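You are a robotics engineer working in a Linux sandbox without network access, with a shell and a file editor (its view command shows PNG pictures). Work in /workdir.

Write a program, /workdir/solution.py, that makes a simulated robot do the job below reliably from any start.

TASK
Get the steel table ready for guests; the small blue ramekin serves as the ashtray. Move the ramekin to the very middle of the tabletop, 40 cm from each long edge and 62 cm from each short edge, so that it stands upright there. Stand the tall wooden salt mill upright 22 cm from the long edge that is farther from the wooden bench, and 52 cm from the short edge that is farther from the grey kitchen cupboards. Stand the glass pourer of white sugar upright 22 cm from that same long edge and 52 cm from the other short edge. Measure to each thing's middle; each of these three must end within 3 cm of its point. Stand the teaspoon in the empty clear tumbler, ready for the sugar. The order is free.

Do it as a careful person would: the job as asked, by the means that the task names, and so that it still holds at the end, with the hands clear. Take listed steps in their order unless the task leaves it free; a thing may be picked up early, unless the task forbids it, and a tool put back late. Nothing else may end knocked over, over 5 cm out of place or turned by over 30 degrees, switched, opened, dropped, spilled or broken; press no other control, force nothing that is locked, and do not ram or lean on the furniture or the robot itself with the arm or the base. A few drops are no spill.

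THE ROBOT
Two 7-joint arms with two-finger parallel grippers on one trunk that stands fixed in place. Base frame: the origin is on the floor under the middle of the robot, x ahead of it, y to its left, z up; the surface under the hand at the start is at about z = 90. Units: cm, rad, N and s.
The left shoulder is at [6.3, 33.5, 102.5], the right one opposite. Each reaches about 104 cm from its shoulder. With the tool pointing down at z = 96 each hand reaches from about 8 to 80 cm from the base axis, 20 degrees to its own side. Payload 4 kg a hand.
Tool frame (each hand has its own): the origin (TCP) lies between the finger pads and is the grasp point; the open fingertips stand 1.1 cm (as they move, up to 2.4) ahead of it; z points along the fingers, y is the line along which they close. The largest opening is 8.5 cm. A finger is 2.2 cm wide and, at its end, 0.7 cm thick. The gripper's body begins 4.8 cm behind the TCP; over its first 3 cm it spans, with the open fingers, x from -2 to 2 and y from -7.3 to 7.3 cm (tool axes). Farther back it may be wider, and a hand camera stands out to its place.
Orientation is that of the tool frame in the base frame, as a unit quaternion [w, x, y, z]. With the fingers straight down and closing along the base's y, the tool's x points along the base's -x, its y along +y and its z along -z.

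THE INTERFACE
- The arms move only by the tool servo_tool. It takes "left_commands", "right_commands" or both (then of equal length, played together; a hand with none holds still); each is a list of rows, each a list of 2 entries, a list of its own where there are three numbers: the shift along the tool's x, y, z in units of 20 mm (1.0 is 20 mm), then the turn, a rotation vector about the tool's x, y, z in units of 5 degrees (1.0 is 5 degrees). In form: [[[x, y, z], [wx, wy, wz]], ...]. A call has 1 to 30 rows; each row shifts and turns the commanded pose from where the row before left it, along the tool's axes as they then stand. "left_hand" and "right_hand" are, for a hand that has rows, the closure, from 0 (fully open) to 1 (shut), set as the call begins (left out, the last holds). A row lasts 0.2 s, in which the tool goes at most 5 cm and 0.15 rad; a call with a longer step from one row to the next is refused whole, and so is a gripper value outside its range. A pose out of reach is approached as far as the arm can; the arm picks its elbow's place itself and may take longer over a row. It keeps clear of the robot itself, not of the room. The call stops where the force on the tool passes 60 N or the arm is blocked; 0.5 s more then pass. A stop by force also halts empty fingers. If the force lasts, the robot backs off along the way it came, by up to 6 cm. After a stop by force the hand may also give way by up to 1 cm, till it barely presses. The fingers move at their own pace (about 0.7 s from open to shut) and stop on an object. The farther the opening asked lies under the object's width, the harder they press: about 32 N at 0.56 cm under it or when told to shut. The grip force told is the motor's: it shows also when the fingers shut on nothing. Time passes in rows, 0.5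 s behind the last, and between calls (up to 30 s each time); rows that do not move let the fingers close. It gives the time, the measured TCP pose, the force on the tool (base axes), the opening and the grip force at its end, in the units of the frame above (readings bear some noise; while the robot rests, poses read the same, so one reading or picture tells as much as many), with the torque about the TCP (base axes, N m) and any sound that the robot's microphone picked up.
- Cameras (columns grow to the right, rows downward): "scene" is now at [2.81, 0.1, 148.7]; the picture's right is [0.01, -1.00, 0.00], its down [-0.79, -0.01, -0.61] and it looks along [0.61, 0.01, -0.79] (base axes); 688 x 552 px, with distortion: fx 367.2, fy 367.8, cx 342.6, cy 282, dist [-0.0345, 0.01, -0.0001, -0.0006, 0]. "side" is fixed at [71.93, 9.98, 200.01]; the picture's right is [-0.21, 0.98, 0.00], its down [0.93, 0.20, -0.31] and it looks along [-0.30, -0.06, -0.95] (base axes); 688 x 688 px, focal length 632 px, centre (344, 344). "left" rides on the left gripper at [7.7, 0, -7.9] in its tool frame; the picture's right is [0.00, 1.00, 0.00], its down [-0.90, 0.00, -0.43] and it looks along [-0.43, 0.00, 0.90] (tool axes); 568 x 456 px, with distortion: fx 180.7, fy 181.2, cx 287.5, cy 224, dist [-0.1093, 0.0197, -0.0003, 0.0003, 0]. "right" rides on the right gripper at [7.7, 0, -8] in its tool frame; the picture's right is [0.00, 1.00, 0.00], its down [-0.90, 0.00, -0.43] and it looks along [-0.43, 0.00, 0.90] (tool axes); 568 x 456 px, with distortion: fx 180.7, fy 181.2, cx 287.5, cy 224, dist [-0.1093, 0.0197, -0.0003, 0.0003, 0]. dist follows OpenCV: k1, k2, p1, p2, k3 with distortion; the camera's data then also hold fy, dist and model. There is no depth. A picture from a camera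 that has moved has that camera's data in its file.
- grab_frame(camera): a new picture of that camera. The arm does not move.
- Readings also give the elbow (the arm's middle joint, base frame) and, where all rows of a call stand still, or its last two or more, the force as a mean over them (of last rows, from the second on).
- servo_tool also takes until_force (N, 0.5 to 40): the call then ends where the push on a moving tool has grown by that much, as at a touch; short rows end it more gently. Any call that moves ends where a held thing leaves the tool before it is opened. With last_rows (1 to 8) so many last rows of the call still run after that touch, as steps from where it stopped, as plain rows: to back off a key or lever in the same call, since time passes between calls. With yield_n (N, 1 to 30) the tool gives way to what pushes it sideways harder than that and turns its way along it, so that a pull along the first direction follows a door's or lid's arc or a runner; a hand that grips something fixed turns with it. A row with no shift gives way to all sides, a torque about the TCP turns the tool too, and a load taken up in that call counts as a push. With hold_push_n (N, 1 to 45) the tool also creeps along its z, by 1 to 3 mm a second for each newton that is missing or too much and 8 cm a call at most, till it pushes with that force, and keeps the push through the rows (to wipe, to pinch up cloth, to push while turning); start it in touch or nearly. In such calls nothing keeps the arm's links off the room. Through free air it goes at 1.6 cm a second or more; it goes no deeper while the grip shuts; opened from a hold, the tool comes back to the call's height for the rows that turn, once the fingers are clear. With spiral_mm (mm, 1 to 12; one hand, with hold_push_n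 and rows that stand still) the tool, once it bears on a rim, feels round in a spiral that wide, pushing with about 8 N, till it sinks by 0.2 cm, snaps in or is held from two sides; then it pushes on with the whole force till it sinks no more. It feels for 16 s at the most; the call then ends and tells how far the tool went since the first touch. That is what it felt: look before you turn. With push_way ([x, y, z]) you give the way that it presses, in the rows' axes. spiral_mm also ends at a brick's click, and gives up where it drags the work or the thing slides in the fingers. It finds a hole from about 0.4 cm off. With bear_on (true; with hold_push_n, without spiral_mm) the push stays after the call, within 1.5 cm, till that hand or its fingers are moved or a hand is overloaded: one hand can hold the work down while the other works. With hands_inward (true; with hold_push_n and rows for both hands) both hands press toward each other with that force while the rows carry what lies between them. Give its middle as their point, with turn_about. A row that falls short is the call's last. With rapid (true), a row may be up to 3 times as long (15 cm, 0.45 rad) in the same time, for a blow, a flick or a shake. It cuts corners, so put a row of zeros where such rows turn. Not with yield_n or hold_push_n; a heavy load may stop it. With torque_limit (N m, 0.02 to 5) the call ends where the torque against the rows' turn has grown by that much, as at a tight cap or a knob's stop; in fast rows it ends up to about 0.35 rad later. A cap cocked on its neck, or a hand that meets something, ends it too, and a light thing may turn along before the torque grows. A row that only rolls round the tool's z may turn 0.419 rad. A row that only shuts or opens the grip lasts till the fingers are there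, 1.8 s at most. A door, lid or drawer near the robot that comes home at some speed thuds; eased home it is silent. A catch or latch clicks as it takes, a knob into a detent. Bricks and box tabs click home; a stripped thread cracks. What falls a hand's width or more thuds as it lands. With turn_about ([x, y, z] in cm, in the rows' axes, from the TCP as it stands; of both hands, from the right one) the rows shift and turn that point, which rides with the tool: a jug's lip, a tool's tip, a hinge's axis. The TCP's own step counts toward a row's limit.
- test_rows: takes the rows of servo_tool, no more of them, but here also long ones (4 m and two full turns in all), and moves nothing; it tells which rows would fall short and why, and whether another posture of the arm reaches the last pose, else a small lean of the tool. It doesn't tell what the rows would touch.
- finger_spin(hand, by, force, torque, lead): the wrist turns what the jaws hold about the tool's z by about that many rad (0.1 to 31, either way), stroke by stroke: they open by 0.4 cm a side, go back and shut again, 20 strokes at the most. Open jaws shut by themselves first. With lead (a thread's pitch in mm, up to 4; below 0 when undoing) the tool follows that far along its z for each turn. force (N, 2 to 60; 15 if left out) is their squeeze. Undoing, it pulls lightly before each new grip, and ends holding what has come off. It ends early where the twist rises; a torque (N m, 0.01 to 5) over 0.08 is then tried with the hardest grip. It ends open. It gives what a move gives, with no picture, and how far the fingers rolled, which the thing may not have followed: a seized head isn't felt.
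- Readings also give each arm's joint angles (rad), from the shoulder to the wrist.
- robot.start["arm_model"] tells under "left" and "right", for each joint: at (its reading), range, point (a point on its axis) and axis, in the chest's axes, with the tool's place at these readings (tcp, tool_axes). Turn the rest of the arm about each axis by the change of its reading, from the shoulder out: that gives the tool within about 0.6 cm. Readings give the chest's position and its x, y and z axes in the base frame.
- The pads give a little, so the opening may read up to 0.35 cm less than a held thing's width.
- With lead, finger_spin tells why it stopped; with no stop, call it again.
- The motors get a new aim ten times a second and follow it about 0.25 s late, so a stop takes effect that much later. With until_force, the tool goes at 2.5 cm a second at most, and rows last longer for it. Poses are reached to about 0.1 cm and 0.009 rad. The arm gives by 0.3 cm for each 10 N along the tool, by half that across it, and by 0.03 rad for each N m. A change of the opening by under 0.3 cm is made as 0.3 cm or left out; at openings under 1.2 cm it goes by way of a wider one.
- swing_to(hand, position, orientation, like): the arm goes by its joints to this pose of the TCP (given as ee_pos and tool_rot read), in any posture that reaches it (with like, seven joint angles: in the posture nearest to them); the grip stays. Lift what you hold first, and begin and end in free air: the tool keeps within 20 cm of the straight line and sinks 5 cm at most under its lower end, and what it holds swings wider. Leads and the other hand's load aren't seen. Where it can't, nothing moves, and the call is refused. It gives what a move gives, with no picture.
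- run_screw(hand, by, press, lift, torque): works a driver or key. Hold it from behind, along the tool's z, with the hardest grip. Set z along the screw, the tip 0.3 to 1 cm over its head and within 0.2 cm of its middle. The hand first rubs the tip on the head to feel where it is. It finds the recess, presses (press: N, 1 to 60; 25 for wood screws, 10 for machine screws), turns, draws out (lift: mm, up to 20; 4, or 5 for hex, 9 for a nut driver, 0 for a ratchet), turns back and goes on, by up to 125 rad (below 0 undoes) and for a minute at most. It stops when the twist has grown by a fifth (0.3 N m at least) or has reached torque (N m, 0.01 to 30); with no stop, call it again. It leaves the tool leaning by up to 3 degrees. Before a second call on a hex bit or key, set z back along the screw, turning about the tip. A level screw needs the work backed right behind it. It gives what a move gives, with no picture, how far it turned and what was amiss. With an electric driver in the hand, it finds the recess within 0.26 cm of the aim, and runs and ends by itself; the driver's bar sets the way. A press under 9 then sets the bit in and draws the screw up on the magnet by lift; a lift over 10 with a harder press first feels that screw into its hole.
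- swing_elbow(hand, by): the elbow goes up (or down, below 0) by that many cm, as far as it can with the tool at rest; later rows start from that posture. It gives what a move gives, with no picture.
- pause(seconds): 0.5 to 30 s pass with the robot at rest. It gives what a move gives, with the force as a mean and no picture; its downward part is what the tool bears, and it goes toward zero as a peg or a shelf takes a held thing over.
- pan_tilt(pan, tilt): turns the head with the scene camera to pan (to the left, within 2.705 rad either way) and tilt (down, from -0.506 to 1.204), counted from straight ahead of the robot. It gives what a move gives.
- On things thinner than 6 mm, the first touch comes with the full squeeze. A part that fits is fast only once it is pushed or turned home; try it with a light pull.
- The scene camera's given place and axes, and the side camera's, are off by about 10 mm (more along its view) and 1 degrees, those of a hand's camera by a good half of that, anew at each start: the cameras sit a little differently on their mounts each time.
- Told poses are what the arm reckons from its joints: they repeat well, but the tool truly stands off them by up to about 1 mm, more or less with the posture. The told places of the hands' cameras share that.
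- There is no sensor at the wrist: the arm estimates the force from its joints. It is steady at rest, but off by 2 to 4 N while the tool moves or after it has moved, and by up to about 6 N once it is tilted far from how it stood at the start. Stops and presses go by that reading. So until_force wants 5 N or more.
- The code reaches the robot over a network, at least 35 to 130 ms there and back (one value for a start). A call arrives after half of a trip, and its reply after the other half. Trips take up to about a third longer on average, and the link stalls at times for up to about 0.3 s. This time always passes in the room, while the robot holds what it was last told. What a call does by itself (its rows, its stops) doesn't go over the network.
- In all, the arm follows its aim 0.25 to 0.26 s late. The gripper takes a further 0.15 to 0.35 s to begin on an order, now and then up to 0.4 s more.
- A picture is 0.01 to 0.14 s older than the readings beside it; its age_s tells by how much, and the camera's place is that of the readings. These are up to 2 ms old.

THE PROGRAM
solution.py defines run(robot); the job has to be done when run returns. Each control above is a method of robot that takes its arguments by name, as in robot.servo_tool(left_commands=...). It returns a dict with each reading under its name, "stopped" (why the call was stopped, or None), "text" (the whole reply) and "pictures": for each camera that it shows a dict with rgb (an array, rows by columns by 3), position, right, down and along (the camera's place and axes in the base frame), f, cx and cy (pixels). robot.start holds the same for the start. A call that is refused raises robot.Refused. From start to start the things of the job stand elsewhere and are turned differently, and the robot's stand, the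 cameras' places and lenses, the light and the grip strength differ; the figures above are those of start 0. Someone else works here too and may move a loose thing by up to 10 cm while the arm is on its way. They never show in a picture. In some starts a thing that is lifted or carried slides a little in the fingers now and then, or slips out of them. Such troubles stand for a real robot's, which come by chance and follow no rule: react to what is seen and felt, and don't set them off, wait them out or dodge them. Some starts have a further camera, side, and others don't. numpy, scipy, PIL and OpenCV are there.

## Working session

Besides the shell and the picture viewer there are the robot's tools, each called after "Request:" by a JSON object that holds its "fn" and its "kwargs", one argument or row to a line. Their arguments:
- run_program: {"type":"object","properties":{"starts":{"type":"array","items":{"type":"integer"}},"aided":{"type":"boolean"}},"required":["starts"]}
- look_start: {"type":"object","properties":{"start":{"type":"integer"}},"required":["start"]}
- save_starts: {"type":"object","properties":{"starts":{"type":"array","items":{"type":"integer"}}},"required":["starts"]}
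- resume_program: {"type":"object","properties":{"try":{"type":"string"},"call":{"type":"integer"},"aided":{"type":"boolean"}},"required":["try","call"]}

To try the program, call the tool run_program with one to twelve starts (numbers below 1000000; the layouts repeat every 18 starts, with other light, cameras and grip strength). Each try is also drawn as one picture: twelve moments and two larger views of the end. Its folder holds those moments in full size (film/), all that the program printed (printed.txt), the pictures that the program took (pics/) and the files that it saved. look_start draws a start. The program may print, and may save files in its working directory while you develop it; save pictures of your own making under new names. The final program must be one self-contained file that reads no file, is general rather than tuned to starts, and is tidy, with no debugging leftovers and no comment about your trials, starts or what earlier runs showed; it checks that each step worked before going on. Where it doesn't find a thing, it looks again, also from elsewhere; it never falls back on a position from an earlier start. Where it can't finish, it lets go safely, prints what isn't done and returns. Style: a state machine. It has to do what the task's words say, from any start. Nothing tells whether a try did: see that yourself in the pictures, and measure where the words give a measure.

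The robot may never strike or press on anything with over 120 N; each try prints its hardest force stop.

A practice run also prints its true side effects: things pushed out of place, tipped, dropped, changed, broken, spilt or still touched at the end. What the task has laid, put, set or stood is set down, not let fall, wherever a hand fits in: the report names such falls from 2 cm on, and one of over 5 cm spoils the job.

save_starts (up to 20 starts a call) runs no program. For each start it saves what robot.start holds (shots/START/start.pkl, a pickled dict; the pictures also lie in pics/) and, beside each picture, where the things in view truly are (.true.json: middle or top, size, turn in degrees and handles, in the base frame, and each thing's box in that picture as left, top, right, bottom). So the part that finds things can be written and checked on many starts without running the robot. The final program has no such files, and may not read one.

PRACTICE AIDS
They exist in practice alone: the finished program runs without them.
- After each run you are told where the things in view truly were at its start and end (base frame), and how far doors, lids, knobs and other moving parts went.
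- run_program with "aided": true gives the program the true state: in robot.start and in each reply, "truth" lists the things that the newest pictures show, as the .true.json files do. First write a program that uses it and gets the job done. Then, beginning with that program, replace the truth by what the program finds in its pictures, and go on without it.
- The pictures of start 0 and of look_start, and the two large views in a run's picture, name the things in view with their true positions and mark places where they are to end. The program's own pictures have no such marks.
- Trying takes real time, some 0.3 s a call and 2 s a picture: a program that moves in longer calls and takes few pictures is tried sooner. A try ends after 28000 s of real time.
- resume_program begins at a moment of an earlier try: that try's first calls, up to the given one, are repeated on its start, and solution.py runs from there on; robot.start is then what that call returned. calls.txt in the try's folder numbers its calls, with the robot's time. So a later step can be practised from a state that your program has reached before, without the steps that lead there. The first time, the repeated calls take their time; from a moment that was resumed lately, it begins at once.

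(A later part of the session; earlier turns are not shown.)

View /workdir/runs/025_start133/film.png

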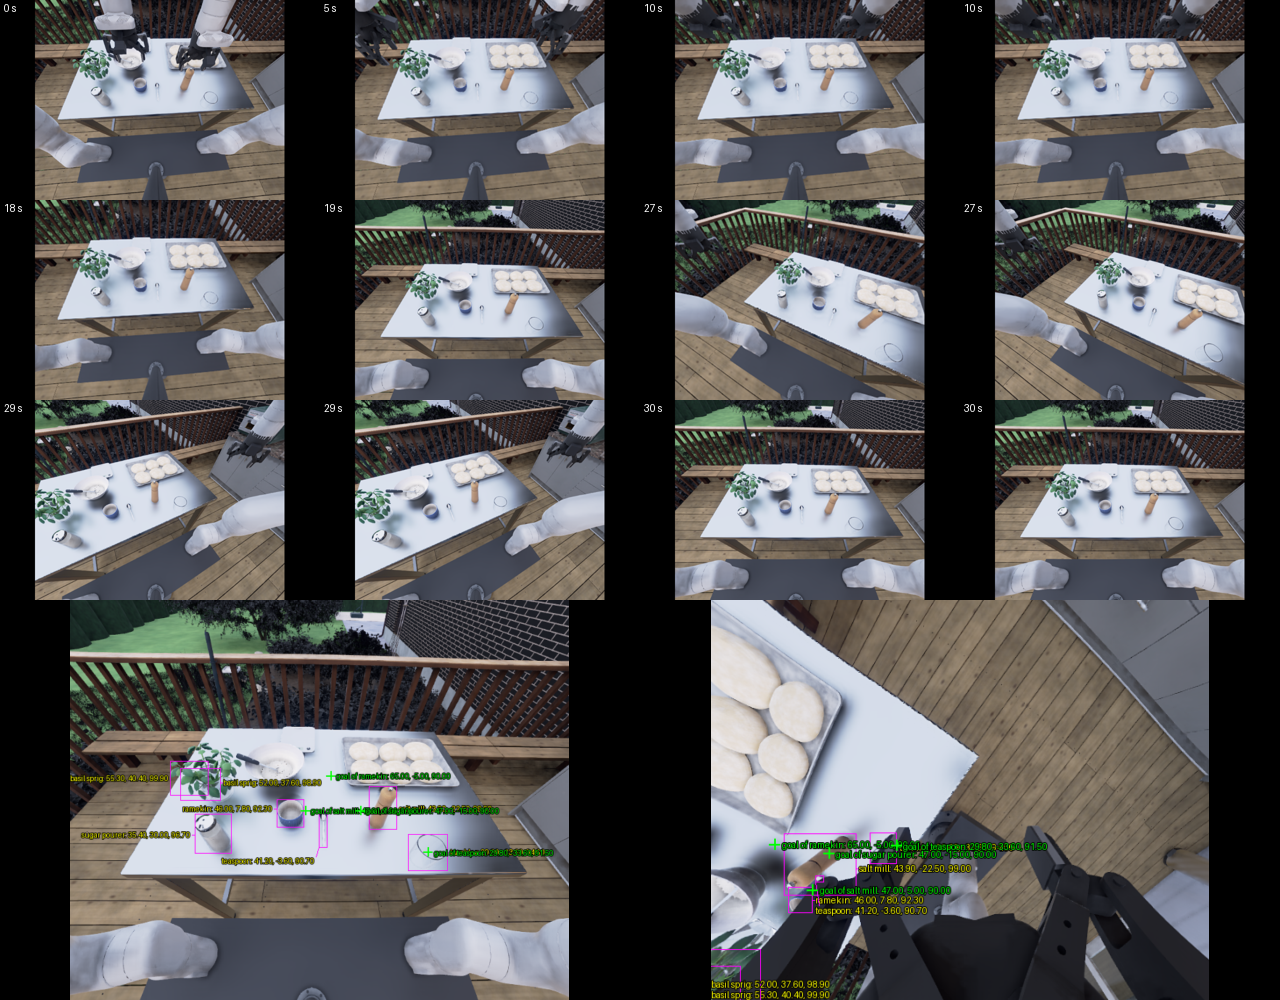

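```bash
cd /workdir; ls dev runs | head -150; wc -l dev/p*.py solution.py
```

```text
dev:
at.py
base.py
build.sh
cloud100.pkl
cloud101.pkl
cloud102.pkl
cloud103.pkl
cloud104.pkl
cloud105.pkl
cloud106.pkl
cloud107.pkl
cloud36.pkl
cloud37.pkl
cloud38.pkl
cloud39.pkl
cloud40.pkl
cloud41.pkl
cloud42.pkl
cloud43.pkl
cloud44.pkl
cloud45.pkl
cloud46.pkl
cloud47.pkl
cloud48.pkl
cloud49.pkl
cloud50.pkl
cloud51.pkl
cloud52.pkl
cloud53.pkl
cloud54.pkl
cloud55.pkl
cloud56.pkl
cloud57.pkl
cloud58.pkl
cloud59.pkl
cloud60.pkl
cloud61.pkl
cloud62.pkl
cloud63.pkl
cloud64.pkl
cloud65.pkl
cloud66.pkl
cloud67.pkl
cloud68.pkl
cloud69.pkl
cloud70.pkl
cloud71.pkl
cloud72.pkl
cloud73.pkl
cloud74.pkl
cloud75.pkl
cloud76.pkl
cloud77.pkl
cloud78.pkl
cloud79.pkl
cloud80.pkl
cloud81.pkl
cloud82.pkl
cloud83.pkl
cloud84.pkl
cloud85.pkl
cloud86.pkl
cloud87.pkl
cloud88.pkl
cloud89.pkl
cloud90.pkl
cloud91.pkl
cloud92.pkl
cloud93.pkl
cloud94.pkl
cloud95.pkl
cloud96.pkl
cloud97.pkl
cloud98.pkl
cloud99.pkl
crop.py
data.py
debug.py
edit.py
falsehook.py
final_v1.py
final_v3.py
final_v4.py
held.py
old
p0_head.py
p1_camera.py
p2_things.py
p3_arms.py
p4_plan.py
p5_job.py
pointhook.py
replay.py
slips.py
strip.py
strip_pics.py
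t_104.py
t_104b.py
t_104c.py
t_95.py
t_aim.py
t_blob.py
t_clut.py
t_edge.py
t_false.py
t_find.py
t_foliage.py
t_home.py
t_look.py
t_lump.py
t_lying.py
t_margin.py
t_plan.py
t_prof.py
t_risk.py
t_roll.py
t_round.py
t_shape.py
t_slide.py
t_spoon.py
t_table.py
tail.py
topple.py
topple2.py
v1
v2
v3
v4

runs:
002_start0
003_start0
004_start19
004_start20
004_start21
004_start23
004_start25
004_start26
004_start29
004_start32
004_start33
004_start34
005_start0
006_start0
006_start19
006_start20
006_start32
007_start36
007_start37
    27 dev/p0_head.py
   279 dev/p1_camera.py
   356 dev/p2_things.py
   162 dev/p3_arms.py
   349 dev/p4_plan.py
   507 dev/p5_job.py
     5 dev/pointhook.py
  1667 solution.py
  3352 total
```

```bash
cd /workdir/dev; cat p0_head.py p1_camera.py
```

```text
"""Lays the steel table: ramekin, salt mill and sugar pourer to their points, the teaspoon into the tumbler.

The robot stands at the long edge that is farther from the bench, with the cupboards to its right.
Lengths are in cm and angles in rad. A pose is (x, y, z, yaw, pitch) of a frame whose x axis heads toward yaw and
rises by pitch. For a hand that axis points to its camera's side, so its pitch leans the fingers from straight down
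toward that heading. For a thing it runs from the foot to the top, or from the spoon's handle to its bowl.
"""
import contextlib
import itertools
import math
from dataclasses import dataclass, field, replace
from enum import Enum, auto

import cv2
import numpy as np
from scipy import ndimage
from scipy.optimize import least_squares
from scipy.spatial.transform import Rotation

MILL, RAMEKIN, POURER, TUMBLER, SPOON = "salt mill", "ramekin", "sugar pourer", "tumbler", "teaspoon"
TABLE_HALF = np.array([40.0, 62.0])
GOALS = {RAMEKIN: (0.0, 0.0), MILL: (22 - 40.0, 62 - 52.0), POURER: (22 - 40.0, 52 - 62.0)}  # from the table's middle
SURFACE_Z = 90.0
WIDE_OPEN = 8.5
UP = np.array([0.0, 0.0, 1.0])


# ---------------------------------------------------------------- geometry

def unit(vectors):
    return vectors / np.maximum(np.linalg.norm(vectors, axis=-1, keepdims=True), 1e-9)


def heading(angle):
    return np.stack([np.cos(angle), np.sin(angle), np.zeros_like(angle)], -1)


def wrap(angle):
    return (angle + math.pi) % (2 * math.pi) - math.pi


def full_circle(count):
    return np.linspace(0, 2 * math.pi, count, endpoint=False)


def grid_of(*axes):
    """Every combination of the given values, as rows."""
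    return np.stack(np.meshgrid(*axes, indexing="ij"), -1).reshape(-1, len(axes))


def axes_of(poses):
    """Rotation matrices of poses."""
    ahead, pitch = heading(poses[..., 3]), poses[..., 4:5]
    x, z = np.cos(pitch) * ahead + np.sin(pitch) * UP, np.sin(pitch) * ahead - np.cos(pitch) * UP
    return np.stack([x, np.cross(z, x), z], -1)


def placed(points, poses):
    """Base-frame places of points that are given in the frames of poses."""
    return poses[..., None, :3] + points[:, :3] @ np.swapaxes(axes_of(poses), -1, -2)


def shifted(pose, offset):
    return np.concatenate([pose[:3] + offset, pose[3:]])


def backed_off(pose, distance):
    return shifted(pose, -distance * axes_of(pose)[:, 2])


# ---------------------------------------------------------------- cameras

MOUNT_SPREAD = np.array([0.7, 0.7, 1.2, 0.014, 0.014, 0.014])


class View:
    """One picture with its camera; `mounts` holds the estimated mounting error of each camera."""

    def __init__(self, camera, picture, mounts, opening=WIDE_OPEN):
        self.camera, self.mounts = camera, mounts
        self.rgb = np.asarray(picture["rgb"])[..., :3].astype(np.float32)
        self.told_place = np.array(picture["position"], float)
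        axes = np.array([picture[k] for k in ("right", "down", "along")], float).T
        self.told_axes = Rotation.from_matrix(axes).as_matrix()
        self.focal = np.array([picture["f"], picture.get("fy", picture["f"])], float)
        self.centre = np.array([picture["cx"], picture["cy"]], float)
        self.dist = np.array(picture.get("dist", np.zeros(5)), float)
        self.usable = np.zeros(self.rgb.shape[:2], np.float32)
        self.usable[3:-3, 3:-3] = 1
        if camera != "scene":
            outline = gripper_outline(opening) * self.focal + self.centre
            cv2.fillPoly(self.usable, [np.round(outline).astype(np.int32)], 0)

    def pose(self, mount=None):
        mount = self.mounts[self.camera] if mount is None else mount
        return (self.told_place + self.told_axes @ mount[:3],
                self.told_axes @ Rotation.from_rotvec(mount[3:]).as_matrix())

    def project(self, points, mount=None):
        """Pixels of base-frame points; those behind or far beside the lens land outside the picture."""
        place, axes = self.pose(mount)
        local = (points - place.astype(points.dtype)) @ axes.astype(points.dtype)
        depth = np.maximum(local[..., 2], 1e-3)
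        x, y = np.clip(local[..., 0] / depth, -4, 4), np.clip(local[..., 1] / depth, -4, 4)
        k1, k2, p1, p2, k3 = (float(k) for k in self.dist)
        r2 = x * x + y * y
        radial = 1 + r2 * (k1 + r2 * (k2 + r2 * k3))
        u = x * radial + 2 * p1 * x * y + p2 * (r2 + 2 * x * x)
        v = y * radial + p1 * (r2 + 2 * y * y) + 2 * p2 * x * y
        u = np.where(local[..., 2] > 1, u, 99)
        return np.stack([u * float(self.focal[0]) + float(self.centre[0]),
                         v * float(self.focal[1]) + float(self.centre[1])], -1)

    def bearings(self, pixels):
        """Unit rays through pixels, in the camera's own axes."""
        matrix = np.array([[self.focal[0], 0, self.centre[0]], [0, self.focal[1], self.centre[1]], [0, 0, 1]])
        flat = cv2.undistortPointsIter(np.reshape(pixels, (-1, 1, 2)).astype(float), matrix, self.dist, None, None,
                                       (cv2.TERM_CRITERIA_COUNT, 30, 0)).reshape(-1, 2)
        return unit(np.column_stack([flat, np.ones(len(flat))]))

    def rays(self, step=1):
        """Unit rays in the base frame through every step-th pixel."""
        rows, columns = np.mgrid[step // 2:self.rgb.shape[0]:step, step // 2:self.rgb.shape[1]:step]
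        return (self.bearings(np.dstack([columns, rows])) @ self.pose()[1].T).reshape(rows.shape + (3,))

    def sees(self, pixels):
        return sample(self.usable, pixels) > 0.99


def gripper_outline(opening):
    """What a hand's own gripper covers in its camera, in focal lengths from the picture's centre."""
    gap, tip = opening / 24.4, 0.03 + 0.07 * (opening / WIDE_OPEN) ** 2
    half = np.array([(max(gap - 0.09, 0), 0.56), (max(gap - 0.09, 0), tip), (gap + 0.17, tip), (gap + 0.33, tip + 0.23),
                     (gap + 0.6, tip + 0.3), (1.7, 1.1), (1.7, 1.4)])
    return np.concatenate([half, half[::-1] * [-1, 1]])


def sample(image, pixels):
    """Values of an image at fractional pixels of any array shape; zero outside."""
    flat = pixels.reshape(-1, 2).astype(np.float32)
    count = len(flat)
    grid = np.pad(flat, ((0, -count % 512), (0, 0))).reshape(-1, 512, 2)
    values = cv2.remap(image, grid, None, cv2.INTER_LINEAR, borderMode=cv2.BORDER_CONSTANT)
    return values.reshape((-1,) + image.shape[2:])[:count].reshape(pixels.shape[:-1] + image.shape[2:])


# ---------------------------------------------------------------- the table

class Table:
    """The tabletop's frame: x runs from the robot's long edge to the far one, y to the robot's left."""

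    def __init__(self, x, y, yaw, z):
        self.middle, self.yaw, self.z = np.array([x, y, z]), yaw, z
        self.axes = Rotation.from_rotvec([0, 0, yaw]).as_matrix()

    def to_base(self, points):
        return np.asarray(points) @ self.axes.T + self.middle

    def to_table(self, points):
        return (np.asarray(points) - self.middle) @ self.axes

    def margin(self, points):
        """How far points lie inside the tabletop's edge."""
        return np.min(TABLE_HALF - np.abs(self.to_table(points)[..., :2]), -1)


def table_border(spacing):
    """Points along the four edges in the table's frame, with their outward normals."""
    points, normals = [], []
    for across in (0, 1):
        along = np.arange(3 - TABLE_HALF[1 - across], TABLE_HALF[1 - across] - 2.9, spacing)
        for sign in (-1, 1):
            edge, normal = np.zeros((2, len(along), 3))
            edge[:, across], edge[:, 1 - across], normal[:, across] = sign * TABLE_HALF[across], along, sign
            points.append(edge)
            normals.append(normal)
    return np.concatenate(points), np.concatenate(normals)


def steel_map(view):
    """High on bright bare steel, low on wood, plants and shade."""
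    red, blue = view.rgb[..., 0], view.rgb[..., 2]
    return cv2.GaussianBlur(blue - np.maximum(red - blue, 0), (0, 0), 0.7)


def guess_table(view):
    """The rectangle of the tabletop's size that is brightest inside against outside."""
    xs, ys = np.arange(-30.0, 190), np.arange(-130.0, 131)
    grid = np.stack(np.meshgrid(xs, ys, [SURFACE_Z], indexing="ij"), -1)[:, :, 0]
    pixels = view.project(grid)
    plan, seen = sample(steel_map(view), pixels), view.sees(pixels)
    plan = np.where(seen, plan - np.percentile(plan[seen], 65), 0).astype(np.float32)
    offsets = np.stack(np.meshgrid(np.arange(-80.0, 81), np.arange(-80.0, 81), [0.0], indexing="ij"), -1)[:, :, 0]
    best = None
    for yaw in np.radians(np.arange(-30, 31, 1.5)):
        depth = Table(0, 0, yaw, 0).margin(offsets)
        kernel = np.where(np.abs(depth) < 6, np.clip(depth / 2, -1, 1), 0).astype(np.float32)
        score = cv2.filter2D(plan, -1, kernel, borderType=cv2.BORDER_CONSTANT)
        i, j = np.unravel_index(score.argmax(), score.shape)
        if best is None or score[i, j] > best[0]:
            best = score[i, j], Table(xs[i], ys[j], yaw, SURFACE_Z)
    return best[1]


def find_border(view, steel, table, reach):
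    """Where the table's edges run in a picture, searched `reach` pixels round where they are expected."""
    points, outward = table_border(1.5)
    pixels = view.project(table.to_base(points))
    tangent = unit(view.project(table.to_base(points + 0.3 * np.cross(UP, outward))) - pixels)
    normal = tangent[:, ::-1] * [1, -1]
    normal *= np.sign(np.sum(normal * (view.project(table.to_base(points + 0.3 * outward)) - pixels), -1))[:, None]
    steps = np.arange(-reach - 2, reach + 2.1, 0.5)
    lines = pixels[:, None] + steps[:, None] * normal[:, None]
    profile = np.mean([sample(steel, lines + side * tangent[:, None]) for side in (-1.5, 0, 1.5)], 0)
    drop = profile[:, :-4] - profile[:, 4:]
    inner, outer = (sample(view.rgb, lines + side * normal[:, None])[:, 2:-2] for side in (-2.5, 2.5))
    warmer = (outer - inner) @ np.array([1.0, 0.0, -1.0])
    darker = outer.sum(-1) < 0.5 * inner.sum(-1)
    rows, peak = np.arange(len(drop)), np.where((warmer > 15) | darker, drop, 0)[:, 1:-1].argmax(1) + 1
    before, top, after = (drop[rows, peak + k] for k in (-1, 0, 1))
    shift = steps[peak + 2] + 0.25 * np.clip((after - before) / np.maximum(2 * top - before - after, 1e-3), -1, 1)
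    good = view.sees(lines).all(1) & (top > 20) & (top >= np.maximum(before, after)) & (np.abs(shift) < reach)
    return points[good], (pixels + shift[:, None] * normal)[good], normal[good]


def plan_picture(view, grid):
    """A view laid flat on a plane, with even contrast, and the mask of what it covers well."""
    pixels = view.project(grid)
    grey = cv2.GaussianBlur(sample(view.rgb.mean(-1), pixels), (0, 0), 1.0)
    detail = grey - cv2.GaussianBlur(grey, (0, 0), 5)
    flat = 128 + 50 * detail / np.sqrt(cv2.GaussianBlur(detail ** 2, (0, 0), 6) + 9)
    steep = unit(view.pose()[0] - grid)[..., 2] > 0.45
    covered = cv2.erode((view.sees(pixels) & steep).astype(np.uint8), np.ones((21, 21), np.uint8))
    return np.clip(flat, 0, 255).astype(np.uint8), covered


def match_views(views, table):
    """Pairs of rays to the same marks on the floor and on the table, for every two views."""
    pairs = []
    for height, cell, half in ((0.0, 0.8, (170, 200)), (table.z + 2, 0.3, TABLE_HALF - 2)):
        xs, ys = (np.arange(-h, h, cell) + c for h, c in zip(half, table.middle))
        grid = np.stack(np.meshgrid(xs, ys, [height], indexing="ij"), -1)[:, :, 0].astype(np.float32)
        plans = [plan_picture(view, grid) for view in views]
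        for i, j in itertools.combinations(range(len(views)), 2):
            (first, first_mask), (second, second_mask) = plans[i], plans[j]
            corners = cv2.goodFeaturesToTrack(first, 400, 0.05, 9, mask=first_mask & second_mask, blockSize=9)
            if corners is None:
                continue
            tracked, status, _ = cv2.calcOpticalFlowPyrLK(first, second, corners, None, winSize=(19, 19), maxLevel=1)
            patch = np.stack(np.meshgrid(np.arange(-9, 10), np.arange(-9, 10)), -1).reshape(-1, 2)
            looks = [sample(image, spots + patch) - 128.0 for image, spots in ((first, corners), (second, tracked))]
            alike = (np.sum(unit(looks[0]) * unit(looks[1]), -1) > 0.75) & (status[:, 0] > 0)
            if alike.sum() >= 5:
                rays = [view.bearings(view.project(sample(grid, spots[alike, 0])))
                        for view, spots in ((views[i], corners), (views[j], tracked))]
                pairs.append((views[i], views[j], *rays))
    return pairs


def soften(misses, scale):
    """Residuals whose squares form the Cauchy loss."""
    return np.sign(misses) * scale * np.sqrt(np.log1p((misses / scale) ** 2))


def ray_misses(first, second, first_rays, second_rays, mounts):
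    """By how many pixels, about, the paired rays of two views pass each other."""
    (a_place, a_axes), (b_place, b_axes) = (view.pose(mounts[view.camera]) for view in (first, second))
    a, b, baseline = first_rays @ a_axes.T, second_rays @ b_axes.T, unit(b_place - a_place)
    a_side, b_side = np.cross(baseline, a), np.cross(baseline, b)
    slack = np.sum(b_side ** 2, -1) / first.focal[0] ** 2 + np.sum(a_side ** 2, -1) / second.focal[0] ** 2
    return np.sum(a_side * b, -1) / np.sqrt(slack + 1e-12)


def fit_table(views, table, mounts):
    """Fits the table's place and the cameras' mounting errors together to the edges in all views.

    Updates `mounts`; returns the table and whether the edges confirm it."""
    cameras = sorted(mounts)
    steel, pairs = [steel_map(view) for view in views], []
    state = np.concatenate([[*table.middle[:2], table.yaw, table.z]] + [mounts[c] for c in cameras])
    spread = np.concatenate([MOUNT_SPREAD * (1.0 if c == "scene" else 0.6) for c in cameras])

    def unpack(values):
        return Table(*values[:4]), dict(zip(cameras, values[4:].reshape(-1, 6)))

    def misses(values, found):
        trial, trial_mounts = unpack(values)
        return np.concatenate([
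            np.sum((view.project(trial.to_base(points), trial_mounts[view.camera]) - pixels) * normal, -1)
            for view, (points, pixels, normal) in zip(views, found)])

    def cost(values, found, scale):
        marks = np.concatenate([[0.0]] + [ray_misses(*pair, unpack(values)[1]) for pair in pairs])
        return np.concatenate([soften(misses(values, found), scale) / 5.0, soften(marks, scale) / 0.7,
                               values[4:] / spread, [(values[3] - SURFACE_Z) / 0.15]])

    for reach, scale in ((20, 4.0), (10, 2.0), (4, 0.8), (3, 0.5)):
        found = [find_border(view, image, table, reach) for view, image in zip(views, steel)]
        if reach == 4:
            pairs = match_views(views, table)
        state = least_squares(cost, state, args=(found, scale), x_scale="jac", max_nfev=25).x
        table, fitted = unpack(state)
        mounts.update(fitted)
    on_edge = np.concatenate([points for points, _, _ in found])[np.abs(misses(state, found)) < 1]
    support = [np.sum(on_edge[:, k] * sign > TABLE_HALF[k] - 0.1) for k in (0, 1) for sign in (-1, 1)]
    return table, sorted(support)[1] >= 20 and min(support) >= 5
```

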